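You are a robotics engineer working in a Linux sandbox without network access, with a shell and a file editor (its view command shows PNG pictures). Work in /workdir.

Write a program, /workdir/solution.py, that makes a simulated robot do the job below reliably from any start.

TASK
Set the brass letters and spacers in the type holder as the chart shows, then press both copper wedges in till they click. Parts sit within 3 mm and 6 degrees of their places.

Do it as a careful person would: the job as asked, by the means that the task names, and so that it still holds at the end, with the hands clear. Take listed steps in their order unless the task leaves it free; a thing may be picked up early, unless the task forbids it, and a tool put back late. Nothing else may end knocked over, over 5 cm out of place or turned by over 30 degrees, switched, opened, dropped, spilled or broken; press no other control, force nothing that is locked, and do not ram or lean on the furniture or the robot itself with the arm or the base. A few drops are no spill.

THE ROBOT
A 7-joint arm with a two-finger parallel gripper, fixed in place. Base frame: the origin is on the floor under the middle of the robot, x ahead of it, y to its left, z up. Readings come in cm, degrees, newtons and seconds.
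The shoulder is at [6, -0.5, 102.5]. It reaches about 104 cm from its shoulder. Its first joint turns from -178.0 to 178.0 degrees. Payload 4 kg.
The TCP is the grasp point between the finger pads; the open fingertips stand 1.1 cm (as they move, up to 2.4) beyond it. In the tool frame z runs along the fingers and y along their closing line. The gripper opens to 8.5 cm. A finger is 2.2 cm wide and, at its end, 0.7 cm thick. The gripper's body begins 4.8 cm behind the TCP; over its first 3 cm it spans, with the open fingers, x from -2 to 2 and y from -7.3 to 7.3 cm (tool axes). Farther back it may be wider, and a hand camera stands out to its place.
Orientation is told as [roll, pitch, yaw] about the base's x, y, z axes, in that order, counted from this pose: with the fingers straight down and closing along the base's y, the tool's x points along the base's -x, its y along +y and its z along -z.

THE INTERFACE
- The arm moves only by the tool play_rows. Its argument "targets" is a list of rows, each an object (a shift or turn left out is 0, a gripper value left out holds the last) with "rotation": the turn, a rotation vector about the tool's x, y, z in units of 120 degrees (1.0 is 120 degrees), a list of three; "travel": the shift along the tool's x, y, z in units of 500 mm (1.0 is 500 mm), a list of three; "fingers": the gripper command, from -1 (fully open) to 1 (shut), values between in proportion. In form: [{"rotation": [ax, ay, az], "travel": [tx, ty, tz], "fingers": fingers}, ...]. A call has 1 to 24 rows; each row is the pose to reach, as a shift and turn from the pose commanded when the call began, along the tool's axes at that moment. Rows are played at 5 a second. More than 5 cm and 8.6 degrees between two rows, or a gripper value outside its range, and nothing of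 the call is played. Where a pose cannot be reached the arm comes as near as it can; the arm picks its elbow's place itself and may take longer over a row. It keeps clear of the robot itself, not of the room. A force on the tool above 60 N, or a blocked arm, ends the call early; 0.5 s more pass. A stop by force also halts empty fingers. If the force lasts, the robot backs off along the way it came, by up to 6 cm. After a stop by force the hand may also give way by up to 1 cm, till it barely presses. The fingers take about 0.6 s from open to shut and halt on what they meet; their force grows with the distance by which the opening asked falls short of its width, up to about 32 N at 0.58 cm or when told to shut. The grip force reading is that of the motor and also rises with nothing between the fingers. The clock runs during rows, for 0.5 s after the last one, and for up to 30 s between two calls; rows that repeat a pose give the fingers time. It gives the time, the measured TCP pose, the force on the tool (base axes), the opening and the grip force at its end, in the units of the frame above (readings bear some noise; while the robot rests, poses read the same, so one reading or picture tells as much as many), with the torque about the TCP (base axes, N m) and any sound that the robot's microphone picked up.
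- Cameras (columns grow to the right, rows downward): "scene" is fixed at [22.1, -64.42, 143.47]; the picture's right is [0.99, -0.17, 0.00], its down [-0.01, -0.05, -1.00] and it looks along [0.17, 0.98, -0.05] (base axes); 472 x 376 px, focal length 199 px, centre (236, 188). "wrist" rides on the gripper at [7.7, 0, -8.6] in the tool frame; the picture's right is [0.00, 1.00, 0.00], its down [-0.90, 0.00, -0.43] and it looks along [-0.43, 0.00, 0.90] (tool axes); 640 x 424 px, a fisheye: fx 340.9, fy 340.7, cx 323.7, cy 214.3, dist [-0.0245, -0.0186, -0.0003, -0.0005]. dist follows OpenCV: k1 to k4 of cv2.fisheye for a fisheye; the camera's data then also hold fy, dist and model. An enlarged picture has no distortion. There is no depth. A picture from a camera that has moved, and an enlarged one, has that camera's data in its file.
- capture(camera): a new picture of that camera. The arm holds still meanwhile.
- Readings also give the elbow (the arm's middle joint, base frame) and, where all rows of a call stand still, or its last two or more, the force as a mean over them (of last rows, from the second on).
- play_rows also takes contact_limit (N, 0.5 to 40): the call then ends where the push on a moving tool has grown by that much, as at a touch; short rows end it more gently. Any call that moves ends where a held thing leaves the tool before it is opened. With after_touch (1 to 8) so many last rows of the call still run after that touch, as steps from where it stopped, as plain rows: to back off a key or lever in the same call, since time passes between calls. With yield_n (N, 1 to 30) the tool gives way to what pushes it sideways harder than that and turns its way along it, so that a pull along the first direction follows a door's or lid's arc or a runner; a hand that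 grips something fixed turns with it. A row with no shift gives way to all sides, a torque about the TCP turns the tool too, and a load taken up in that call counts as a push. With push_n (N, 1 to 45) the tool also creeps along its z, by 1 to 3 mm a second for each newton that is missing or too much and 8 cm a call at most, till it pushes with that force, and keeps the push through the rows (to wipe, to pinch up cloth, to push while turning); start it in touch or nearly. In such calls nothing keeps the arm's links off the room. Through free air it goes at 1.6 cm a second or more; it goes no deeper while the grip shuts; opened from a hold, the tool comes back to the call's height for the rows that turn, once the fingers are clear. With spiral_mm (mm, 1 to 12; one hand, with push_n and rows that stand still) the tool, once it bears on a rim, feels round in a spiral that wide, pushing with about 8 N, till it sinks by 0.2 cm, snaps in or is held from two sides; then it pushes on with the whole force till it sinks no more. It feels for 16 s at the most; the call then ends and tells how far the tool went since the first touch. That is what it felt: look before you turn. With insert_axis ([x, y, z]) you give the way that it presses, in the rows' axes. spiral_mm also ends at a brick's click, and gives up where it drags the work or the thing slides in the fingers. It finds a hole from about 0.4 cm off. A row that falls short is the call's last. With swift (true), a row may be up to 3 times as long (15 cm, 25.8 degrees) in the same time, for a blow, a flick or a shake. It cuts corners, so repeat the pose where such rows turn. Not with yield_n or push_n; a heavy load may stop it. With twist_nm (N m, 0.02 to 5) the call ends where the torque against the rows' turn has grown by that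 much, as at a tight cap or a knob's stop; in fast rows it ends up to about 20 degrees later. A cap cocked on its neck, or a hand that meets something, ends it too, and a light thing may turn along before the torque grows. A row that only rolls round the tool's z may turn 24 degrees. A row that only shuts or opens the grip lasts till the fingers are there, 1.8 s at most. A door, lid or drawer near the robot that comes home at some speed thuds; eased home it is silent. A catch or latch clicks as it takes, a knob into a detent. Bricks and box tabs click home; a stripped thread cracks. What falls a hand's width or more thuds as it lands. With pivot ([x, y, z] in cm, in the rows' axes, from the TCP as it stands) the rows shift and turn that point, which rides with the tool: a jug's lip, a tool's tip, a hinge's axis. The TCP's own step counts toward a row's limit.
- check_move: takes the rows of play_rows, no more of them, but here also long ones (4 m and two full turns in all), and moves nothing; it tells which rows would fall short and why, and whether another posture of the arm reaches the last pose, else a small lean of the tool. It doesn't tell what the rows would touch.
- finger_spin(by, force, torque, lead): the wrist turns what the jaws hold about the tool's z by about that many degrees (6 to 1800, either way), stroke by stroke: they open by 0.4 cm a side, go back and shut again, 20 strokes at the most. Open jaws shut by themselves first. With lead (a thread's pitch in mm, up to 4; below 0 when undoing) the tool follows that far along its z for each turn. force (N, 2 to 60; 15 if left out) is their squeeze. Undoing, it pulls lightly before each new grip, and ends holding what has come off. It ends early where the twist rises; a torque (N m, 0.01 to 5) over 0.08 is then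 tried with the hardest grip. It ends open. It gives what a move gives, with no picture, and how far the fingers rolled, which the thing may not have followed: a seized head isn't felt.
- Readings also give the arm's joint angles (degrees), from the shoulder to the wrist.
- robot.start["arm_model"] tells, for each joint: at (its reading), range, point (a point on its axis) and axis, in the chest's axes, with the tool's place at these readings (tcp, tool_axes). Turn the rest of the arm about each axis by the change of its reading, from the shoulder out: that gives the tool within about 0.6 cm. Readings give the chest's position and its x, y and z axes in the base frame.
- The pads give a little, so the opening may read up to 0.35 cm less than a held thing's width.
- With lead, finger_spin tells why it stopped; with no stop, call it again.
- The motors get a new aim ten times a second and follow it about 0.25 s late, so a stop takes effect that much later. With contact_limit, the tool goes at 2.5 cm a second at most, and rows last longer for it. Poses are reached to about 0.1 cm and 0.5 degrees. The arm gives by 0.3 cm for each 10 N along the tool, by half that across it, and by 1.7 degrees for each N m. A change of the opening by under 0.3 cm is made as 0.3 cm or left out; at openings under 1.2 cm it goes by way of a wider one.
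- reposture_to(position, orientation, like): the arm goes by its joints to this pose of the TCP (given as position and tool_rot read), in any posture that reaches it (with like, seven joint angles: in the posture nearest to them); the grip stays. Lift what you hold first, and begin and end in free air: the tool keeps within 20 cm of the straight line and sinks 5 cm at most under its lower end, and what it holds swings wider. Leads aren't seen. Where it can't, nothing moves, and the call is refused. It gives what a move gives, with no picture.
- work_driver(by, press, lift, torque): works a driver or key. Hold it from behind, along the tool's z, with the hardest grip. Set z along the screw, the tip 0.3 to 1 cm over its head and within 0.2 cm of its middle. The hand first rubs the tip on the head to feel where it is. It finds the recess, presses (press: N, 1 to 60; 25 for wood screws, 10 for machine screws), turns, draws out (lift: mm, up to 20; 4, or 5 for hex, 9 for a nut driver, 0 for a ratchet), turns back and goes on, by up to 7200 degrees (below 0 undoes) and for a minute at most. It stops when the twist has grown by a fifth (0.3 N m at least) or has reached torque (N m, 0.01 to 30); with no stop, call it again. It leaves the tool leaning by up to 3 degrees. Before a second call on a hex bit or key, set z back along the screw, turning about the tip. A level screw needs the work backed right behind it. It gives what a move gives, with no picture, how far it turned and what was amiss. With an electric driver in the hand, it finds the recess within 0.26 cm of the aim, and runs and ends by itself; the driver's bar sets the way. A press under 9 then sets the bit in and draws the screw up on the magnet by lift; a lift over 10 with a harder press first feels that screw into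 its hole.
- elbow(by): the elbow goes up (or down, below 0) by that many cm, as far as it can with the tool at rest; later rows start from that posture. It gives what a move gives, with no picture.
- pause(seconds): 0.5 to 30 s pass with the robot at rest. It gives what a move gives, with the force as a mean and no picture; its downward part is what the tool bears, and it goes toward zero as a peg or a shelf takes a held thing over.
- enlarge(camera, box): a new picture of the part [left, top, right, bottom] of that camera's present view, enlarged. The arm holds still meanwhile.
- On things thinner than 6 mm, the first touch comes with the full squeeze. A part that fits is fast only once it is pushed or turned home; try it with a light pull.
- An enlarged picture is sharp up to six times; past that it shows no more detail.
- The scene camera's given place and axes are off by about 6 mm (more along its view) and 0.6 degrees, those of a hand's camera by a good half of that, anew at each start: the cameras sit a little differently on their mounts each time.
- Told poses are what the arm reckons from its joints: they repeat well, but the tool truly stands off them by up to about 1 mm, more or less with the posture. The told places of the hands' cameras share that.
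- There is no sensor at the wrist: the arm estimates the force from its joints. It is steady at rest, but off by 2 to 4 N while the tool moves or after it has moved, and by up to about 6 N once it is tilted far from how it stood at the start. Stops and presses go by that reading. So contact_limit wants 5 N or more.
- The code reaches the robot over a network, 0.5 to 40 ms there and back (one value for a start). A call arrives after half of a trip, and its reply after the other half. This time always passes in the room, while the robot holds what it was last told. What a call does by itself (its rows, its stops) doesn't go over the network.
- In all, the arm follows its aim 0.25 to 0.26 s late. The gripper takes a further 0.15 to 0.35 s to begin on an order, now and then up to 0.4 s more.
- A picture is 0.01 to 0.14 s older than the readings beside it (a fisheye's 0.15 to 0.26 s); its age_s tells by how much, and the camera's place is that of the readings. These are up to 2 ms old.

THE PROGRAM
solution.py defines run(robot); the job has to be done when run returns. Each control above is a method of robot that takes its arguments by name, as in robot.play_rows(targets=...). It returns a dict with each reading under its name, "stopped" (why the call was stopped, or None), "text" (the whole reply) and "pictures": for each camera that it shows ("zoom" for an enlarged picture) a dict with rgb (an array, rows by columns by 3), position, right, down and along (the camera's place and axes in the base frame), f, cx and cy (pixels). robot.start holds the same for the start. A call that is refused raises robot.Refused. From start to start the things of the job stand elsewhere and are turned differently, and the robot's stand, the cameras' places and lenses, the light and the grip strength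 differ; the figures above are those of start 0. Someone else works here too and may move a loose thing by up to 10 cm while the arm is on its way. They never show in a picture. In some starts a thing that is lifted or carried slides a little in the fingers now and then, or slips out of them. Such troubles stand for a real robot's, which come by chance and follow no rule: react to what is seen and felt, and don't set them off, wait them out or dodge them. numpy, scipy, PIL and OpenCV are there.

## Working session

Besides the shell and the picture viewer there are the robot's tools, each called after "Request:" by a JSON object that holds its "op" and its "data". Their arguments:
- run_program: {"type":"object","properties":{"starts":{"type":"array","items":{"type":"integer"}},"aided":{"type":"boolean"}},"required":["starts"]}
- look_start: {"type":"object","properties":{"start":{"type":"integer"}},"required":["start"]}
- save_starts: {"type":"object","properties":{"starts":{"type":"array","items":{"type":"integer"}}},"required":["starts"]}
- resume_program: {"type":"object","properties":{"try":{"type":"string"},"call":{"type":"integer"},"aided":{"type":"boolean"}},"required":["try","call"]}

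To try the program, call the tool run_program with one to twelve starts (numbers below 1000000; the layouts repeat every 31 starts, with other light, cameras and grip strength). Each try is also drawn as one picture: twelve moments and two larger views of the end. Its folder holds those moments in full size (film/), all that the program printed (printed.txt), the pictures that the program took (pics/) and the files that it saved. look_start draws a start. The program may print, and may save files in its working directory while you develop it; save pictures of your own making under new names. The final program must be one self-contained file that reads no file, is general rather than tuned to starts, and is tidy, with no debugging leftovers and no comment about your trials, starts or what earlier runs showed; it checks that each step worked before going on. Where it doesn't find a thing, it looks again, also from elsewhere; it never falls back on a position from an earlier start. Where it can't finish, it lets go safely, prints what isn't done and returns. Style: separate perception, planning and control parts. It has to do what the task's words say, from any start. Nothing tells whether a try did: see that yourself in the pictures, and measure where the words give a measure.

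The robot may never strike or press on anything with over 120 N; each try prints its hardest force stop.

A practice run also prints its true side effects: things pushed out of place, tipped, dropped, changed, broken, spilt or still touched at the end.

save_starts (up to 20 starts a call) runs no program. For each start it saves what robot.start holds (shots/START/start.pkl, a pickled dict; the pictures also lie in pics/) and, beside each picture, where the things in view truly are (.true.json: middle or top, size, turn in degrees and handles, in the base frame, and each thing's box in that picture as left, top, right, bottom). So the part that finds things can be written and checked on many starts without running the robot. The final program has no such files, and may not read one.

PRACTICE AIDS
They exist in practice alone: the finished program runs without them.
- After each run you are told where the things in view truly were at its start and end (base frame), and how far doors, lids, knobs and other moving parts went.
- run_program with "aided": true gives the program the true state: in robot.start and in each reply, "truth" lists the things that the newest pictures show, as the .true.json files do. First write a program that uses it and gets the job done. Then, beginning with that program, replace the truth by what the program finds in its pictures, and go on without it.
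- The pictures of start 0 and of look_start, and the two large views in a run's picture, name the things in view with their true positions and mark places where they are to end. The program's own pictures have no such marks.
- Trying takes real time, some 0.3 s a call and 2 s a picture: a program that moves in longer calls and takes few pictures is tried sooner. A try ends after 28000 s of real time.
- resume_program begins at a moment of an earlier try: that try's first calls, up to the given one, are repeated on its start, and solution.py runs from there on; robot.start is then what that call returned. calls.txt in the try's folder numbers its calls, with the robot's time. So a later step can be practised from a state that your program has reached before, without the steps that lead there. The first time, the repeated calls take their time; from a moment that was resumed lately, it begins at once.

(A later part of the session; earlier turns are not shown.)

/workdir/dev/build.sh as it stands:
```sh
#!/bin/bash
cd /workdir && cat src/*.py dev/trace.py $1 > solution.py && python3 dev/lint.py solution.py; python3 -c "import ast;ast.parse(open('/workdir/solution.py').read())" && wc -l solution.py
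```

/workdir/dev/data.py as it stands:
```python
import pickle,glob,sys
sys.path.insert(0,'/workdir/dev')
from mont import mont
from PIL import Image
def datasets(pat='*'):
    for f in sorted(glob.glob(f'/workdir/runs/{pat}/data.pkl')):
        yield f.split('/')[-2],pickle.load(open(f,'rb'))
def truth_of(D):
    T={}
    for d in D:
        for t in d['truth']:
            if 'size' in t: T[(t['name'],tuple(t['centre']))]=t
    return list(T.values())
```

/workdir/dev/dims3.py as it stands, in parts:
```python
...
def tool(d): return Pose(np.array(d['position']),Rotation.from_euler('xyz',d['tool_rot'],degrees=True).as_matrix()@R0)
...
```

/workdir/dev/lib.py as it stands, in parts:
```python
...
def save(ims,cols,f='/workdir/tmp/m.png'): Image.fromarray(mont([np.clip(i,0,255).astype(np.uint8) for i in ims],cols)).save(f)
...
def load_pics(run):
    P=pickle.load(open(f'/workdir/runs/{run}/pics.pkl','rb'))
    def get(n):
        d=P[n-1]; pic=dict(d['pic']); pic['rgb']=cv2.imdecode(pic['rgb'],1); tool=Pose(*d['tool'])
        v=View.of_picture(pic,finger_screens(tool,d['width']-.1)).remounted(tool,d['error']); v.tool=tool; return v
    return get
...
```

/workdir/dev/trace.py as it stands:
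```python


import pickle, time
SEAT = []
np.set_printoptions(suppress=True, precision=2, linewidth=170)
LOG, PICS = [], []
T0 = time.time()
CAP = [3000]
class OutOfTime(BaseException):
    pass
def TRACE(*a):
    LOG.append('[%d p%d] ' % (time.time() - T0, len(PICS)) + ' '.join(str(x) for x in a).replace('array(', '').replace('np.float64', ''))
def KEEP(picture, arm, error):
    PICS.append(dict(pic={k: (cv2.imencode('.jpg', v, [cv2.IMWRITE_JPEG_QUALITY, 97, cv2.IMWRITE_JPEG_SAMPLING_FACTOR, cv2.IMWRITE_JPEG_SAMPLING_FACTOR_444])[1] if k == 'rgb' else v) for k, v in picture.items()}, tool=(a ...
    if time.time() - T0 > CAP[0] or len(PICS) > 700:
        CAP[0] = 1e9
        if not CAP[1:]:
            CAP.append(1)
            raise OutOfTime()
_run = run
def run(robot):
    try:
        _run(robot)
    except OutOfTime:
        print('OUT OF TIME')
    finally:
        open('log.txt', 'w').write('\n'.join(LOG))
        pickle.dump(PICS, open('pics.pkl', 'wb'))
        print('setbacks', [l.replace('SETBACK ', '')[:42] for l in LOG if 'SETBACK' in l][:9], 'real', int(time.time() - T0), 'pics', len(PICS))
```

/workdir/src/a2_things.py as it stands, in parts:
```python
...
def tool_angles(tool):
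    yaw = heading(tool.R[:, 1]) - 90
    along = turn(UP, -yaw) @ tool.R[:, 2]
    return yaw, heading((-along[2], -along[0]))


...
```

View /workdir/tmp/m.png

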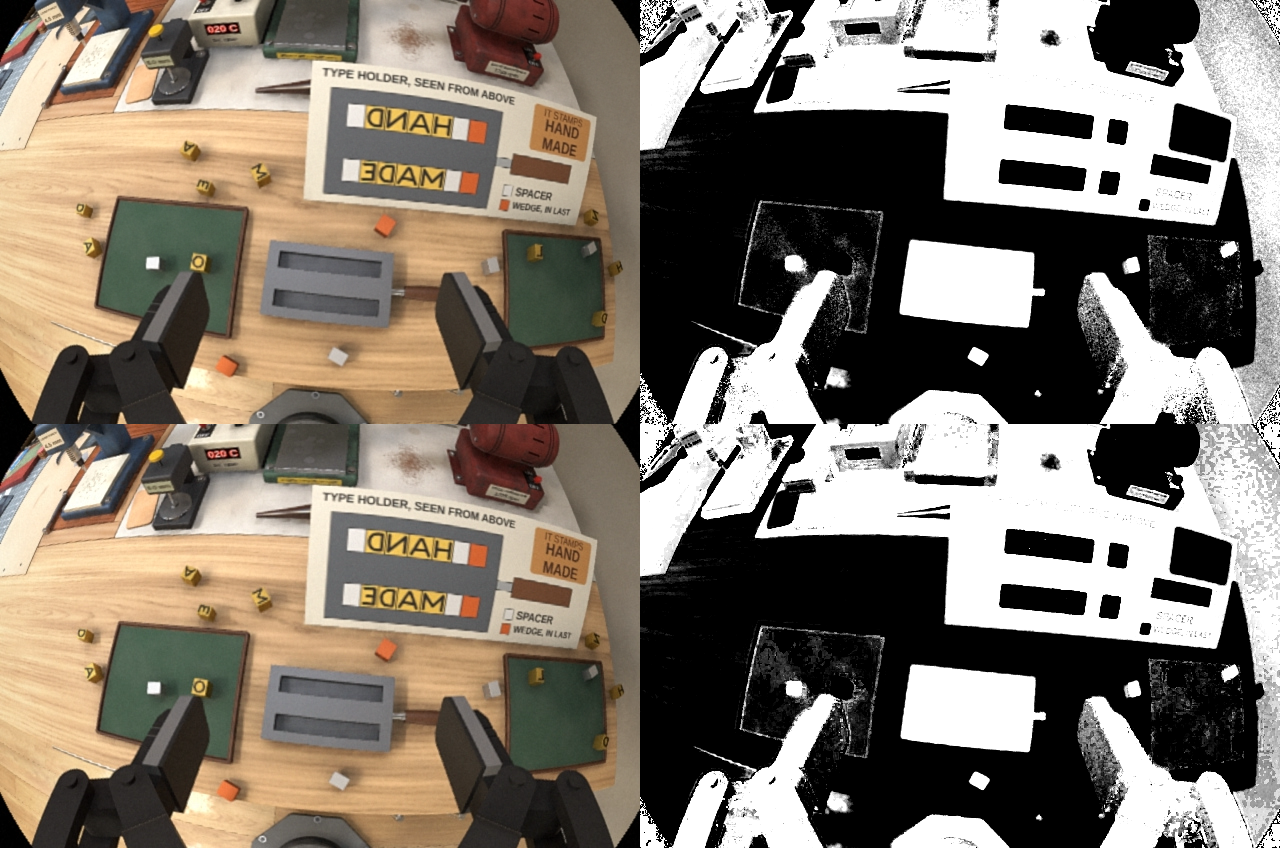

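```bash
cd /workdir && dev/build.sh
```

```text
unused globals []
unknown attrs ['Refused', 'capture', 'enlarge', 'equations', 'fun', 'neighbors', 'play_rows', 'reposture_to', 'simplices', 'start', 'time', 'write']
unused attrs []
2493 solution.py
```

Request:
{"op": "run_program", "data": {"starts": [124,125,126,127,128,129,130,131,132,133,134,135]}}

```text
start 124: the program ran to its end; ended at 146 s after 70 calls; force stops 0; side effects: none; picture: runs/022_start124/film.png
truly, at the start (base frame, cm): type holder middle [38.4, 40.5, 89.5], turned -47.0 degrees; spacer middle [19.4, 56.6, 90.0], turned -5.0 degrees; letter d block middle [15.6, 69.1, 89.7], turned 50.0 degrees; letter n block middle [67.5, 16.6, 90.2], turned -125.0 degrees; letter a block middle [15.4, 49.9, 89.7], turned -113.0 degrees; letter h block middle [49.1, 30.9, 89.7], turned -87.0 degrees; spacer middle [52.8, 31.2, 89.2], turned 149.0 degrees; spacer middle [37.1, 31.6, 89.5], turned 46.0 degrees; letter e block middle [15.2, 74.4, 89.7], turned 70.0 degrees; letter d block middle [58.1, 7.6, 89.7], turned -136.0 degrees; letter a block middle [28.3, 37.9, 89.7], turned 74.0 degrees; letter m block middle [42.0, 23.9, 89.7], turned -44.0 degrees; spacer middle [66.2, 20.2, 90.0], turned -138.0 degrees; copper wedge middle [28.0, 71.5, 89.3], turned 5.0 degrees; copper wedge middle [73.8, 20.2, 89.3], turned -44.0 degrees; letter o block middle [26.5, 53.3, 90.2], turned 133.0 degrees
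truly, at the end (base frame, cm): type holder middle [38.4, 40.5, 89.5], turned -47.0 degrees; spacer middle [19.4, 56.6, 90.0], turned -5.0 degrees; letter n block middle [67.5, 16.6, 90.2], turned -125.0 degrees; letter a block middle [15.4, 49.9, 89.7], turned -113.0 degrees; letter h block middle [49.1, 30.9, 89.7], turned -87.0 degrees; spacer middle [52.8, 31.2, 89.2], turned 149.0 degrees; spacer middle [37.1, 31.6, 89.5], turned 46.0 degrees; letter d block middle [58.1, 7.6, 89.7], turned -136.0 degrees; letter a block middle [28.3, 37.9, 89.7], turned 74.0 degrees; letter m block middle [42.0, 23.9, 89.7], turned -44.0 degrees; spacer middle [66.2, 20.2, 90.0], turned -138.0 degrees; copper wedge middle [28.0, 71.5, 89.3], turned 5.0 degrees; copper wedge middle [73.8, 20.2, 89.3], turned -44.0 degrees; letter o block middle [26.5, 53.3, 90.2], turned 133.0 degrees; type tray middle [22.4, 57.1, 88.9], turned -45.0 degrees; setting chart middle [59.7, 42.7, 94.1], turned -45.0 degrees
Preparation failed: the camera could not be calibrated on the holder
Preparation failed: the camera could not be calibrated on the holder
Preparation failed: the camera could not be calibrated on the holder
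Not done: nothing is set
setbacks [] real 169 pics 26

start 125: the program ran to its end; ended at 921 s after 554 calls; force stops 0; side effects: none; picture: runs/022_start125/film.png
truly, at the start (base frame, cm): type holder middle [32.7, 45.5, 89.5], turned -42.0 degrees; spacer middle [12.1, 59.6, 90.0], turned -128.0 degrees; letter d block middle [27.2, 72.8, 89.7], turned 70.0 degrees; letter n block middle [40.6, 24.3, 89.7], turned 71.0 degrees; letter a block middle [5.8, 76.7, 89.7], turned -168.0 degrees; letter h block middle [36.6, 30.8, 89.7], turned -169.0 degrees; spacer middle [67.1, 30.3, 89.5], turned 23.0 degrees; spacer middle [53.7, 27.3, 90.0], turned 156.0 degrees; letter e block middle [5.8, 58.0, 89.7], turned -178.0 degrees; letter d block middle [60.3, 27.2, 90.2], turned -69.0 degrees; letter a block middle [27.2, 38.1, 89.7], turned -71.0 degrees; letter m block middle [18.1, 47.3, 89.7], turned -46.0 degrees; spacer middle [44.9, 44.2, 89.5], turned -21.0 degrees; copper wedge middle [-0.4, 69.4, 89.3], turned 38.0 degrees; copper wedge middle [31.7, 34.9, 89.3], turned -148.0 degrees; letter l block middle [51.8, 34.3, 90.2], turned -49.0 degrees
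truly, at the end (base frame, cm): type holder middle [32.6, 45.5, 89.5], turned -42.0 degrees; spacer middle [33.3, 47.8, 90.5], turned 138.0 degrees; letter d block middle [28.2, 52.4, 90.7], turned -42.0 degrees; letter n block middle [29.5, 51.3, 90.7], turned 138.0 degrees; letter a block middle [27.6, 47.1, 90.7], turned -42.0 degrees; letter h block middle [32.2, 48.8, 90.7], turned 138.0 degrees; spacer middle [24.3, 50.1, 90.5], turned 138.0 degrees; spacer middle [27.1, 53.3, 90.5], turned 138.0 degrees; letter e block middle [25.3, 49.2, 90.7], turned -42.0 degrees; letter d block middle [26.4, 48.3, 90.7], turned -42.0 degrees; letter a block middle [30.8, 50.0, 90.7], turned -42.0 degrees; letter m block middle [29.1, 45.8, 90.7], turned -42.0 degrees; spacer middle [30.5, 44.6, 90.5], turned -42.0 degrees; copper wedge middle [31.6, 43.5, 90.5], turned 139.0 degrees; copper wedge middle [34.5, 46.7, 90.5], turned -42.0 degrees; letter o block middle [19.4, 60.3, 90.2], turned 133.0 degrees
Both rows are set and both wedges have clicked.
setbacks ['[182 p53] a part is no longer where it was'] real 1019 pics 152

start 126: the program ran to its end; ended at 1035 s after 588 calls; force stops 0; side effects: none; picture: runs/022_start126/film.png
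truly, at the start (base frame, cm): type holder middle [47.9, 37.6, 89.5], turned -45.0 degrees; spacer middle [31.7, 49.9, 90.0], turned 166.0 degrees; letter d block middle [46.0, 56.4, 89.7], turned -62.0 degrees; letter n block middle [59.2, 23.1, 90.2], turned 115.0 degrees; letter a block middle [23.5, 73.4, 89.7], turned 104.0 degrees; letter h block middle [51.8, 24.2, 89.7], turned 54.0 degrees; spacer middle [58.7, 28.3, 89.5], turned 42.0 degrees; spacer middle [68.7, 18.1, 90.0], turned -143.0 degrees; letter e block middle [16.5, 63.7, 89.7], turned -169.0 degrees; letter d block middle [84.1, 21.3, 89.7], turned -162.0 degrees; letter a block middle [27.4, 52.3, 90.2], turned 112.0 degrees; letter m block middle [32.7, 44.1, 89.7], turned 130.0 degrees; spacer middle [53.3, 42.7, 89.5], turned -56.0 degrees; copper wedge middle [38.2, 34.7, 89.3], turned -107.0 degrees; copper wedge middle [54.0, 17.4, 89.3], turned 46.0 degrees; letter l block middle [66.0, 27.2, 90.2], turned -49.0 degrees
truly, at the end (base frame, cm): type holder middle [48.1, 33.7, 89.5], turned -45.0 degrees; spacer middle [48.9, 35.9, 90.5], turned 135.0 degrees; letter d block middle [44.0, 40.8, 90.7], turned -45.0 degrees; letter n block middle [45.2, 39.6, 90.7], turned 135.0 degrees; letter a block middle [43.2, 35.6, 90.7], turned -45.0 degrees; letter h block middle [47.8, 37.0, 90.7], turned -45.0 degrees; spacer middle [45.9, 32.9, 90.5], turned -45.0 degrees; spacer middle [40.0, 38.8, 90.5], turned 135.0 degrees; letter e block middle [41.0, 37.8, 90.7], turned -45.0 degrees; letter d block middle [42.0, 36.8, 90.7], turned -45.0 degrees; letter a block middle [46.5, 38.3, 90.7], turned -45.0 degrees; letter m block middle [44.6, 34.2, 90.7], turned -45.0 degrees; spacer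 middle [43.0, 41.8, 90.5], turned -45.0 degrees; copper wedge middle [50.0, 34.8, 90.5], turned 135.0 degrees; copper wedge middle [47.0, 31.8, 90.5], turned -45.0 degrees; letter o block middle [33.6, 53.3, 90.2], turned 133.0 degrees
truly, parts that move: gauge lift key slides from 0 (shut) to 16 (open) mm: -0 at the start, -0 to -0 on the way, -0 at the end; gauge foot slides from 0 (shut) to 16 (open) mm: -0 at the start, -0 to -0 on the way, -0 at the end; top drawer slides from 0 (shut) to 475 (open) mm: 0 at the start, 0 to 0 on the way, 0 at the end; temperature dial turns from 0 (shut) to 120 (open) degrees: 0 at the start, 0 to 0 on the way, 0 at the end; lever punch ram slides from 0 (shut) to 36 (open) mm: -0 at the start, -0 to -0 on the way, -0 at the end; hot stamping press ram slides from 0 (shut) to 65 (open) mm: -0 at the start, -0 to -0 on the way, -0 at the end
Both rows are set and both wedges have clicked.
setbacks [] real 1163 pics 162

start 127: the program ran to its end; ended at 1155 s after 659 calls; force stops 0; side effects: none; picture: runs/022_start127/film.png
truly, at the start (base frame, cm): type holder middle [43.2, 45.0, 89.5], turned -44.0 degrees; spacer middle [8.9, 63.0, 89.5], turned 135.0 degrees; letter d block middle [38.7, 64.9, 89.7], turned -66.0 degrees; letter n block middle [52.8, 19.4, 89.7], turned 175.0 degrees; letter a block middle [35.2, 72.4, 89.7], turned 69.0 degrees; letter h block middle [50.8, 29.9, 90.2], turned 18.0 degrees; spacer middle [41.7, 33.0, 89.5], turned -135.0 degrees; letter e block middle [39.4, 36.9, 89.7], turned -129.0 degrees; letter d block middle [77.6, 29.9, 89.7], turned -172.0 degrees; letter a block middle [35.9, 38.7, 89.7], turned 66.0 degrees; letter m block middle [14.4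, 59.8, 89.7], turned -4.0 degrees; spacer middle [56.3, 23.6, 90.0], turned 137.0 degrees; copper wedge middle [25.7, 51.1, 89.3], turned 161.0 degrees; copper wedge middle [44.9, 26.7, 89.3], turned 163.0 degrees; type tray middle [59.5, 27.0, 88.9], turned -45.0 degrees
truly, at the end (base frame, cm): type holder middle [43.2, 45.0, 89.5], turned -44.0 degrees; spacer middle [41.0, 44.2, 90.5], turned 135.0 degrees; letter d block middle [37.1, 48.0, 90.7], turned -44.0 degrees; letter n block middle [40.3, 50.9, 90.7], turned 136.0 degrees; letter a block middle [38.3, 46.8, 90.7], turned -44.0 degrees; letter h block middle [42.9, 48.3, 90.7], turned -44.0 degrees; spacer middle [38.1, 53.0, 90.5], turned -44.0 degrees; spacer middle [44.0, 47.2, 90.5], turned -44.0 degrees; letter e block middle [36.0, 49.0, 90.7], turned -44.0 degrees; letter d block middle [39.1, 52.0, 90.7], turned -44.0 degrees; letter a block middle [41.6, 49.5, 90.7], turned -44.0 degrees; letter m block middle [39.8, 45.4, 90.7], turned -44.0 degrees; spacer middle [35.1, 50.0, 90.5], turned 136.0 degrees; copper wedge middle [45.1, 46.1, 90.5], turned 136.0 degrees; copper wedge middle [42.1, 43.1, 90.5], turned 136.0 degrees; setting chart middle [59.7, 49.8, 94.1], turned -45.0 degrees
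truly, parts that move: gauge lift key slides from 0 (shut) to 16 (open) mm: -0 at the start, -0 to -0 on the way, -0 at the end; gauge foot slides from 0 (shut) to 16 (open) mm: -0 at the start, -0 to -0 on the way, -0 at the end; top drawer slides from 0 (shut) to 475 (open) mm: 0 at the start, 0 to 0 on the way, 0 at the end; hot stamping press ram slides from 0 (shut) to 65 (open) mm: -0 at the start, -0 to -0 on the way, -0 at the end; burnishing wheel turns from 0 (shut) to 360 (open) degrees: 0 at the start, 0 to 0 on the way, 0 at the end
Both rows are set and both wedges have clicked.
setbacks ['[182 p51] a part slipped out of the finger', '[262 p63] a part slipped out of the finger', '[662 p107] a part slipped out of the finge'] real 1256 pics 178

start 128: the program ran to its end; ended at 883 s after 523 calls; force stops 0; side effects: none; picture: runs/022_start128/film.png
truly, at the start (base frame, cm): type holder middle [28.7, 37.5, 89.5], turned -29.0 degrees; spacer middle [-1.4, 66.3, 89.5], turned -143.0 degrees; letter d block middle [2.9, 60.9, 90.2], turned 49.0 degrees; letter n block middle [59.1, 16.0, 89.7], turned 146.0 degrees; letter a block middle [17.2, 63.9, 89.7], turned -118.0 degrees; letter h block middle [28.6, 23.7, 89.7], turned 163.0 degrees; spacer middle [41.9, 24.3, 90.0], turned 163.0 degrees; spacer middle [46.4, 11.2, 90.0], turned -112.0 degrees; letter e block middle [0.9, 69.7, 89.7], turned 49.0 degrees; letter d block middle [24.3, 28.0, 89.7], turned 65.0 degrees; letter a block middle [12.3, 60.4, 90.2], turned 123.0 degrees; letter m block middle [13.3, 66.9, 89.7], turned -114.0 degrees; spacer middle [60.6, 25.0, 89.5], turned 8.0 degrees; copper wedge middle [18.0, 32.7, 89.3], turned 58.0 degrees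; copper wedge middle [46.2, 17.3, 89.8], turned 146.0 degrees; type tray middle [45.4, 20.0, 88.9], turned -45.0 degrees
truly, at the end (base frame, cm): type holder middle [28.7, 37.5, 89.5], turned -29.0 degrees; spacer middle [19.5, 40.1, 90.5], turned 151.0 degrees; letter d block middle [22.0, 38.8, 90.7], turned -29.0 degrees; letter n block middle [24.3, 42.4, 90.7], turned 151.0 degrees; letter a block middle [23.5, 37.9, 90.7], turned -29.0 degrees; letter h block middle [27.5, 40.6, 90.7], turned 151.0 degrees; spacer middle [21.6, 43.9, 90.5], turned -29.0 degrees; spacer middle [28.9, 39.8, 90.5], turned -29.0 degrees; letter e block middle [20.7, 39.4, 90.7], turned -29.0 degrees; letter d block middle [22.9, 43.1, 90.7], turned -29.0 degrees; letter a block middle [26.0, 41.5, 90.7], turned -29.0 degrees; letter m block middle [25.3, 37.0, 90.7], turned -29.0 degrees; spacer middle [26.8, 36.1, 90.5], turned 151.0 degrees; copper wedge middle [30.3, 39.1, 90.5], turned 151.0 degrees; copper wedge middle [28.2, 35.3, 90.5], turned -29.0 degrees; letter o block middle [12.0, 52.2, 90.2], turned 134.0 degrees
Both rows are set and both wedges have clicked.
setbacks [] real 990 pics 128

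start 129: the program ran to its end; ended at 956 s after 577 calls; force stops 0; side effects: none; picture: runs/022_start129/film.png
truly, at the start (base frame, cm): type holder middle [40.9, 44.7, 89.5], turned -45.0 degrees; spacer middle [37.2, 58.3, 89.5], turned 74.0 degrees; letter d block middle [30.4, 44.1, 89.7], turned 145.0 degrees; letter n block middle [41.4, 32.1, 89.7], turned -130.0 degrees; letter a block middle [19.2, 52.5, 89.7], turned 102.0 degrees; letter h block middle [52.5, 42.5, 89.7], turned -46.0 degrees; spacer middle [39.0, 36.3, 89.5], turned -54.0 degrees; letter e block middle [31.6, 71.3, 89.7], turned 72.0 degrees; letter d block middle [46.4, 49.8, 89.7], turned -86.0 degrees; letter a block middle [42.6, 65.6, 89.7], turned -6.0 degrees; letter m block middle [14.3, 71.7, 89.7], turned 40.0 degrees; spacer middle [59.8, 30.1, 90.0], turned 79.0 degrees; copper wedge middle [8.6, 76.9, 89.3], turned -34.0 degrees; copper wedge middle [53.3, 27.5, 89.8], turned 54.0 degrees
truly, at the end (base frame, cm): type holder middle [40.9, 44.7, 89.5], turned -45.0 degrees; spacer middle [35.8, 52.8, 90.5], turned -45.0 degrees; letter d block middle [34.7, 47.8, 90.7], turned -45.0 degrees; letter n block middle [38.0, 50.6, 90.7], turned 135.0 degrees; letter a block middle [36.0, 46.6, 90.7], turned -45.0 degrees; letter h block middle [40.6, 48.0, 90.7], turned -45.0 degrees; spacer middle [41.7, 47.0, 90.5], turned -45.0 degrees; spacer middle [38.7, 43.9, 90.5], turned -45.0 degrees; letter e block middle [33.8, 48.8, 90.7], turned -45.0 degrees; letter d block middle [36.8, 51.8, 90.7], turned -45.0 degrees; letter a block middle [39.3, 49.3, 90.7], turned -45.0 degrees; letter m block middle [37.4, 45.1, 90.7], turned -45.0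 degrees; spacer middle [32.8, 49.8, 90.5], turned 135.0 degrees; copper wedge middle [39.7, 42.8, 90.5], turned 135.0 degrees; copper wedge middle [42.8, 45.8, 90.5], turned -45.0 degrees; letter o block middle [26.5, 60.3, 90.2], turned 133.0 degrees
truly, parts that move: gauge lift key slides from 0 (shut) to 16 (open) mm: -0 at the start, -0 to -0 on the way, -0 at the end; gauge foot slides from 0 (shut) to 16 (open) mm: -0 at the start, -0 to -0 on the way, -0 at the end; top drawer slides from 0 (shut) to 475 (open) mm: 0 at the start, 0 to 0 on the way, 0 at the end; temperature dial turns from 0 (shut) to 120 (open) degrees: 0 at the start, 0 to 0 on the way, 0 at the end; second drawer slides from 0 (shut) to 475 (open) mm: 0 at the start, 0 to 0 on the way, 0 at the end; lever punch ram slides from 0 (shut) to 36 (open) mm: -0 at the start, -0 to -0 on the way, -0 at the end; hot stamping press ram slides from 0 (shut) to 65 (open) mm: -0 at the start, -0 to -0 on the way, -0 at the end; burnishing wheel turns from 0 (shut) to 360 (open) degrees: 0 at the start, 0 to 0 on the way, 0 at the end
Both rows are set and both wedges have clicked.
setbacks ['[452 p79] a part has slid too far in the f'] real 1065 pics 139

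start 130: the program ran to its end; ended at 934 s after 560 calls; force stops 0; side effects: none; picture: runs/022_start130/film.png
truly, at the start (base frame, cm): type holder middle [37.3, 34.1, 89.5], turned -45.0 degrees; spacer middle [21.9, 36.9, 89.5], turned -44.0 degrees; letter d block middle [7.1, 50.3, 89.7], turned 120.0 degrees; letter n block middle [51.3, 27.5, 89.7], turned 148.0 degrees; letter a block middle [27.9, 64.5, 89.7], turned -96.0 degrees; letter h block middle [53.2, 10.7, 90.2], turned -152.0 degrees; spacer middle [57.8, 8.0, 90.0], turned -66.0 degrees; spacer middle [58.2, 21.2, 90.0], turned -76.0 degrees; letter e block middle [33.9, 54.1, 89.7], turned 38.0 degrees; letter d block middle [32.1, 29.1, 89.7], turned 137.0 degrees; letter a block middle [34.5, 25.9, 89.7], turned 86.0 degrees; letter m block middle [34.6, 59.7, 89.7], turned -46.0 degrees; spacer middle [29.0, 30.9, 89.5], turned 96.0 degrees; copper wedge middle [25.8, 42.2, 89.3], turned -156.0 degrees; copper wedge middle [58.5, 1.5, 89.3], turned 6.0 degrees; type tray middle [56.0, 16.4, 88.9], turned -45.0 degrees
truly, at the end (base frame, cm): type holder middle [37.3, 34.1, 89.5], turned -45.0 degrees; spacer middle [38.1, 36.3, 90.5], turned -45.0 degrees; letter d block middle [31.2, 37.2, 90.7], turned -45.0 degrees; letter n block middle [34.4, 40.0, 90.7], turned 135.0 degrees; letter a block middle [32.4, 35.9, 90.7], turned -45.0 degrees; letter h block middle [37.1, 37.4, 90.7], turned 135.0 degrees; spacer middle [35.1, 33.3, 90.5], turned -45.0 degrees; spacer middle [29.2, 39.2, 90.5], turned -45.0 degrees; letter e block middle [30.2, 38.2, 90.7], turned -45.0 degrees; letter d block middle [33.3, 41.2, 90.7], turned -45.0 degrees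; letter a block middle [35.8, 38.7, 90.7], turned -45.0 degrees; letter m block middle [33.8, 34.5, 90.7], turned -45.0 degrees; spacer middle [32.3, 42.2, 90.5], turned -45.0 degrees; copper wedge middle [39.2, 35.2, 90.5], turned 135.0 degrees; copper wedge middle [36.2, 32.2, 90.5], turned 135.0 degrees; letter o block middle [23.0, 49.7, 90.2], turned 133.0 degrees
Both rows are set and both wedges have clicked.
setbacks ['[812 p117] a part is no longer where it wa'] real 1035 pics 142

start 131: the program ran to its end; ended at 1023 s after 589 calls; force stops 0; side effects: none; picture: runs/022_start131/film.png
truly, at the start (base frame, cm): type holder middle [33.3, 33.4, 89.5], turned -93.0 degrees; spacer middle [21.8, 69.2, 89.5], turned -173.0 degrees; letter d block middle [9.8, 60.6, 89.7], turned 35.0 degrees; letter n block middle [47.2, 27.9, 89.7], turned 95.0 degrees; letter a block middle [17.8, 39.5, 89.7], turned -103.0 degrees; letter h block middle [68.9, 19.5, 89.7], turned -102.0 degrees; spacer middle [61.0, 12.4, 90.0], turned -29.0 degrees; spacer middle [45.6, 11.4, 89.5], turned -9.0 degrees; letter e block middle [1.2, 59.4, 89.7], turned -123.0 degrees; letter d block middle [43.8, 21.0, 89.7], turned 169.0 degrees; letter a block middle [51.0, 31.0, 89.7], turned 18.0 degrees; letter m block middle [30.0, 59.9, 89.7], turned 28.0 degrees; spacer middle [66.5, 8.9, 89.5], turned -152.0 degrees; copper wedge middle [34.6, 57.3, 89.3], turned 33.0 degrees; copper wedge middle [72.3, 16.7, 89.3], turned 7.0 degrees; letter l block middle [55.4, 23.7, 90.2], turned -49.0 degrees
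truly, at the end (base frame, cm): type holder middle [32.6, 36.3, 89.5], turned -93.0 degrees; spacer middle [35.2, 45.5, 90.5], turned -93.0 degrees; letter d block middle [30.8, 42.9, 90.7], turned -93.0 degrees; letter n block middle [35.0, 42.4, 90.7], turned 87.0 degrees; letter a block middle [35.0, 40.5, 90.7], turned -93.0 degrees; letter h block middle [34.8, 38.7, 90.7], turned -93.0 degrees; spacer middle [34.8, 37.2, 90.5], turned -93.0 degrees; spacer middle [30.9, 45.7, 90.5], turned 87.0 degrees; letter e block middle [30.9, 44.4, 90.7], turned -93.0 degrees; letter d block middle [35.1, 44.1, 90.7], turned -93.0 degrees; letter a block middle [30.7, 41.2, 90.7], turned -93.0 degrees; letter m block middle [30.6, 39.2, 90.7], turned -93.0 degrees; spacer middle [30.5, 37.4, 90.5], turned -93.0 degrees; copper wedge middle [34.7, 35.6, 90.5], turned 86.0 degrees; copper wedge middle [30.4, 35.9, 90.5], turned -93.0 degrees; letter o block middle [23.0, 49.7, 90.2], turned 133.0 degrees
truly, parts that move: gauge lift key slides from 0 (shut) to 16 (open) mm: -0 at the start, -0 to -0 on the way, -0 at the end; gauge foot slides from 0 (shut) to 16 (open) mm: -0 at the start, -0 to -0 on the way, -0 at the end; top drawer slides from 0 (shut) to 475 (open) mm: 0 at the start, 0 to 0 on the way, 0 at the end; temperature dial turns from 0 (shut) to 120 (open) degrees: 0 at the start, 0 to 0 on the way, 0 at the end; hot stamping press ram slides from 0 (shut) to 65 (open) mm: -0 at the start, -0 to -0 on the way, -0 at the end; burnishing wheel turns from 0 (shut) to 360 (open) degrees: 0 at the start, 0 to 0 on the way, 0 at the end; second drawer slides from 0 (shut) to 475 (open) mm: 0 at the start, 0 to 0 on the way, 0 at the end; hot press switch turns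 from 0 (shut) to 50 (open) degrees: -0 at the start, -0 to -0 on the way, -0 at the end
Both rows are set and both wedges have clicked.
setbacks ['[1022 p146] a part slipped out of the fing'] real 1136 pics 158

start 132: the program ran to its end; ended at 957 s after 582 calls; force stops 0; side effects: none; picture: runs/022_start132/film.png
truly, at the start (base frame, cm): type holder middle [36.3, 33.1, 89.5], turned -46.0 degrees; spacer middle [19.5, 69.5, 89.5], turned -149.0 degrees; letter d block middle [8.6, 65.5, 89.7], turned -136.0 degrees; letter n block middle [50.8, 6.4, 89.7], turned 2.0 degrees; letter a block middle [29.6, 59.6, 89.7], turned -126.0 degrees; letter h block middle [65.1, 7.8, 89.7], turned 99.0 degrees; spacer middle [57.6, 16.8, 90.0], turned 21.0 degrees; spacer middle [58.7, 21.1, 90.0], turned 48.0 degrees; letter e block middle [38.3, 54.3, 89.7], turned 123.0 degrees; letter d block middle [73.8, 17.9, 89.7], turned -88.0 degrees; letter a block middle [19.6, 54.5, 90.2], turned -153.0 degrees; letter m block middle [15.8, 51.9, 90.2], turned -35.0 degrees; spacer middle [38.0, 20.8, 89.5], turned -41.0 degrees; copper wedge middle [34.4, 47.2, 89.3], turned 61.0 degrees; copper wedge middle [50.8, 21.4, 89.8], turned -116.0 degrees; letter l block middle [55.4, 23.7, 90.2], turned -49.0 degrees
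truly, at the end (base frame, cm): type holder middle [36.3, 33.2, 89.5], turned -46.0 degrees; spacer middle [28.3, 38.4, 90.5], turned 134.0 degrees; letter d block middle [32.4, 40.3, 90.7], turned -46.0 degrees; letter n block middle [33.5, 39.1, 90.7], turned -46.0 degrees; letter a block middle [31.4, 35.1, 90.7], turned -46.0 degrees; letter h block middle [36.1, 36.5, 90.7], turned 134.0 degrees; spacer middle [37.1, 35.4, 90.5], turned -46.0 degrees; spacer middle [31.4, 41.3, 90.5], turned -46.0 degrees; letter e block middle [29.2, 37.4, 90.7], turned -46.0 degrees; letter d block middle [30.2, 36.3, 90.7], turned -46.0 degrees; letter a block middle [34.8, 37.8, 90.7], turned -46.0 degrees; letter m block middle [32.8, 33.6, 90.7], turned -46.0 degrees; spacer middle [34.0, 32.4, 90.5], turned -46.0 degrees; copper wedge middle [38.2, 34.2, 90.5], turned 134.0 degrees; copper wedge middle [35.1, 31.2, 90.5], turned -46.0 degrees; letter o block middle [23.0, 49.7, 90.2], turned 133.0 degrees
truly, parts that move: gauge foot slides from 0 (shut) to 16 (open) mm: -0 at the start, -0 to -0 on the way, -0 at the end; gauge lift key slides from 0 (shut) to 16 (open) mm: -0 at the start, -0 to -0 on the way, -0 at the end
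Both rows are set and both wedges have clicked.
setbacks [] real 1055 pics 142

start 133: the program ran to its end; ended at 1058 s after 635 calls; force stops 0; side effects: none; picture: runs/022_start133/film.png
truly, at the start (base frame, cm): type holder middle [39.4, 32.2, 89.5], turned -46.0 degrees; spacer middle [21.5, 49.9, 90.0], turned 54.0 degrees; letter d block middle [15.1, 64.5, 89.7], turned 44.0 degrees; letter n block middle [72.8, 15.2, 89.7], turned -152.0 degrees; letter a block middle [33.3, 60.4, 89.7], turned 117.0 degrees; letter h block middle [70.7, 5.9, 89.7], turned 160.0 degrees; spacer middle [52.7, 23.7, 89.5], turned -31.0 degrees; spacer middle [67.5, 13.0, 90.0], turned 70.0 degrees; letter e block middle [32.2, 54.1, 89.7], turned 34.0 degrees; letter d block middle [61.5, 4.3, 90.2], turned -68.0 degrees; letter a block middle [14.0, 58.4, 89.7], turned -99.0 degrees; letter m block middle [38.6, 50.9, 89.7], turned -99.0 degrees; spacer middle [32.1, 28.5, 89.5], turned 19.0 degrees; copper wedge middle [21.7, 35.1, 89.3], turned -68.0 degrees; copper wedge middle [46.0, 36.3, 89.3], turned -165.0 degrees; type tray middle [59.5, 12.9, 88.9], turned -45.0 degrees
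truly, at the end (base frame, cm): type holder middle [40.1, 29.3, 89.5], turned -47.0 degrees; spacer middle [41.0, 31.4, 90.5], turned -47.0 degrees; letter d block middle [36.3, 36.4, 90.7], turned -47.0 degrees; letter n block middle [37.4, 35.3, 90.7], turned -47.0 degrees; letter a block middle [38.7, 33.9, 90.7], turned -47.0 degrees; letter h block middle [39.9, 32.6, 90.7], turned 133.0 degrees; spacer middle [35.3, 37.5, 90.5], turned -47.0 degrees; spacer middle [32.1, 34.5, 90.5], turned 133.0 degrees; letter e block middle [33.1, 33.5, 90.7], turned -47.0 degrees; letter d block middle [34.1, 32.5, 90.7], turned -47.0 degrees; letter a block middle [35.3, 31.3, 90.7], turned -47.0 degrees; letter m block middle [36.6, 29.8, 90.7], turned -46.0 degrees; spacer middle [37.9, 28.5, 90.5], turned 133.0 degrees; copper wedge middle [38.9, 27.4, 90.5], turned 133.0 degrees; copper wedge middle [42.1, 30.3, 90.5], turned -47.0 degrees; letter o block middle [26.5, 46.2, 90.2], turned 133.0 degrees
truly, parts that move: gauge foot slides from 0 (shut) to 16 (open) mm: -0 at the start, -0 to -0 on the way, -0 at the end; gauge lift key slides from 0 (shut) to 16 (open) mm: -0 at the start, -0 to -0 on the way, -0 at the end
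Both rows are set and both wedges have clicked.
setbacks [] real 1181 pics 166

start 134: the program ran to its end; ended at 937 s after 570 calls; force stops 0; side effects: none; picture: runs/022_start134/film.png
truly, at the start (base frame, cm): type holder middle [36.3, 44.6, 89.5], turned -44.0 degrees; spacer middle [13.4, 64.2, 90.0], turned 172.0 degrees; letter d block middle [28.3, 58.5, 89.7], turned -136.0 degrees; letter n block middle [47.2, 26.9, 90.2], turned 137.0 degrees; letter a block middle [-2.4, 67.6, 89.7], turned 157.0 degrees; letter h block middle [51.0, 12.7, 89.7], turned 139.0 degrees; spacer middle [34.4, 34.0, 89.5], turned 129.0 degrees; spacer middle [58.3, 21.2, 90.0], turned 73.0 degrees; letter e block middle [4.2, 78.4, 89.7], turned -4.0 degrees; letter d block middle [19.8, 47.4, 89.7], turned -15.0 degrees; letter a block middle [20.8, 80.4, 89.7], turned 63.0 degrees; letter m block middle [34.5, 65.8, 89.7], turned 173.0 degrees; spacer middle [70.5, 27.6, 89.5], turned 45.0 degrees; copper wedge middle [24.5, 54.4, 89.3], turned -173.0 degrees; copper wedge middle [67.7, 31.2, 89.3], turned -73.0 degrees; letter o block middle [19.4, 60.3, 90.2], turned 133.0 degrees
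truly, at the end (base frame, cm): type holder middle [36.3, 44.6, 89.5], turned -44.0 degrees; spacer middle [37.1, 46.9, 90.5], turned 136.0 degrees; letter d block middle [32.1, 51.6, 90.7], turned -44.0 degrees; letter n block middle [33.3, 50.5, 90.7], turned 136.0 degrees; letter a block middle [31.3, 46.4, 90.7], turned -44.0 degrees; letter h block middle [36.0, 47.9, 90.7], turned 136.0 degrees; spacer middle [31.1, 52.6, 90.5], turned 136.0 degrees; spacer middle [28.1, 49.5, 90.5], turned 136.0 degrees; letter e block middle [29.1, 48.6, 90.7], turned -44.0 degrees; letter d block middle [30.1, 47.6, 90.7], turned -44.0 degrees; letter a block middle [34.7, 49.2, 90.7], turned -44.0 degrees; letter m block middle [32.8, 45.0, 90.7], turned -44.0 degrees; spacer middle [34.1, 43.8, 90.5], turned 136.0 degrees; copper wedge middle [38.2, 45.7, 90.5], turned 136.0 degrees; copper wedge middle [35.2, 42.7, 90.5], turned 136.0 degrees; setting chart middle [52.6, 49.8, 94.1], turned -45.0 degrees
truly, parts that move: gauge lift key slides from 0 (shut) to 16 (open) mm: -0 at the start, -0 to -0 on the way, -0 at the end
Both rows are set and both wedges have clicked.
setbacks [] real 1056 pics 141

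start 135: the program ran to its end; ended at 880 s after 541 calls; force stops 0; side effects: none; picture: runs/022_start135/film.png
truly, at the start (base frame, cm): type holder middle [30.7, 49.4, 89.5], turned -40.0 degrees; spacer middle [11.8, 67.0, 90.0], turned -171.0 degrees; letter d block middle [-3.2, 76.5, 89.7], turned -40.0 degrees; letter n block middle [43.3, 41.5, 89.7], turned 34.0 degrees; letter a block middle [13.6, 60.7, 90.2], turned -160.0 degrees; letter h block middle [29.4, 37.2, 89.7], turned 8.0 degrees; spacer middle [18.7, 46.2, 89.5], turned 90.0 degrees; spacer middle [55.0, 28.1, 90.0], turned -125.0 degrees; letter e block middle [18.6, 79.5, 89.7], turned -139.0 degrees; letter d block middle [51.8, 31.0, 90.2], turned 45.0 degrees; letter a block middle [16.1, 51.8, 89.7], turned -17.0 degrees; letter m block middle [23.0, 74.3, 89.7], turned -164.0 degrees; spacer middle [64.1, 31.1, 89.5], turned -64.0 degrees; copper wedge middle [4.4, 69.5, 89.8], turned -98.0 degrees; copper wedge middle [41.9, 30.3, 89.8], turned 114.0 degrees; type tray middle [48.9, 30.5, 88.9], turned -45.0 degrees
truly, at the end (base frame, cm): type holder middle [30.7, 49.4, 89.5], turned -40.0 degrees; spacer middle [31.3, 51.7, 90.5], turned -40.0 degrees; letter d block middle [24.4, 52.0, 90.7], turned -40.0 degrees; letter n block middle [27.4, 55.1, 90.7], turned -40.0 degrees; letter a block middle [25.7, 50.9, 90.7], turned -40.0 degrees; letter h block middle [30.2, 52.7, 90.7], turned -40.0 degrees; spacer middle [25.0, 57.1, 90.5], turned -40.0 degrees; spacer middle [22.2, 53.8, 90.5], turned 140.0 degrees; letter e block middle [23.3, 53.0, 90.7], turned -40.0 degrees; letter d block middle [26.1, 56.2, 90.7], turned -40.0 degrees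; letter a block middle [28.8, 53.9, 90.7], turned -40.0 degrees; letter m block middle [27.2, 49.6, 90.7], turned -40.0 degrees; spacer middle [28.5, 48.4, 90.5], turned -41.0 degrees; copper wedge middle [29.7, 47.4, 90.5], turned 140.0 degrees; copper wedge middle [32.5, 50.7, 90.5], turned -41.0 degrees; letter o block middle [15.9, 63.9, 90.2], turned 133.0 degrees
truly, parts that move: gauge lift key slides from 0 (shut) to 16 (open) mm: -0 at the start, -0 to -0 on the way, -0 at the end; gauge foot slides from 0 (shut) to 16 (open) mm: -0 at the start, -0 to -0 on the way, -0 at the end; top drawer slides from 0 (shut) to 475 (open) mm: 0 at the start, 0 to 0 on the way, 0 at the end; lever punch ram slides from 0 (shut) to 36 (open) mm: -0 at the start, -0 to -0 on the way, -0 at the end; hot stamping press ram slides from 0 (shut) to 65 (open) mm: -0 at the start, -0 to -0 on the way, -0 at the end; temperature dial turns from 0 (shut) to 120 (open) degrees: 0 at the start, 0 to 0 on the way, 0 at the end; hot press switch turns from 0 (shut) to 50 (open) degrees: -0 at the start, -0 to -0 on the way, -0 at the end; second drawer slides from 0 (shut) to 475 (open) mm: 0 at the start, 0 to 0 on the way, 0 at the end
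Both rows are set and both wedges have clicked.
setbacks [] real 962 pics 133
```

```bash
cd /workdir && cat runs/022_start124/log.txt | cut -c1-200 | head -20; cat > tmp/t124.py <<'E'
exec(open('/workdir/dev/lib.py').read())
get=load_pics('022_start124')
ims=[]
for n in range(1,10):
    v=get(n); print(n,v.tool.p,np.round(tool_angles(v.tool)))
    ims.append(cv2.resize(v.rgb,(480,400)))
save(ims,3)
E
python3 tmp/t124.py
```

```text
[26 p7] reposture [ 82.4  38.6  58.7  67.5 -32.3  90.1 -39.1] [ 53.78  31.     0.    66.08  -0.18  83.02 -62.55]
[39 p8] cal [-0.36 -0.01  1.25] [ 0.05  0.37 -0.05] [35.44 43.65 90.46] -47.4
[49 p9] holder 0.73 [ 0.02 -0.02  0.  ] 0.1
[55 p9] touch 0.05
[134 p24] reposture [ 82.3  38.6  58.2  67.3 -31.9  90.  -39.5] [ 53.96  31.15   0.    65.89   0.05  83.05 -62.76]
[147 p25] cal [-0.29  0.01  1.29] [ 0.17  0.19 -0.1 ] [35.43 43.64 90.47] -47.2
[156 p26] holder 0.82 [-0.02  0.03  0.  ] -0.0
[162 p26] touch 0.05
1 [ 32.95  32.14 116.02] [-130.   45.]
2 [ 33.04  37.28 102.24] [-109.   40.]
3 [ 32.7   42.88 103.69] [ 6. -0.]
4 [ 33.8   44.89 103.66] [-59.  -0.]
5 [ 48.8   42.21 103.63] [-124.   -0.]
6 [ 28.94  55.65 103.7 ] [-124.    0.]
7 [ 37.13  42.66 103.72] [-189.   -0.]
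8 [ 35.58  40.92 103.62] [-254.    0.]
9 [35.4  43.6  95.38] [-48.  -0.]
```

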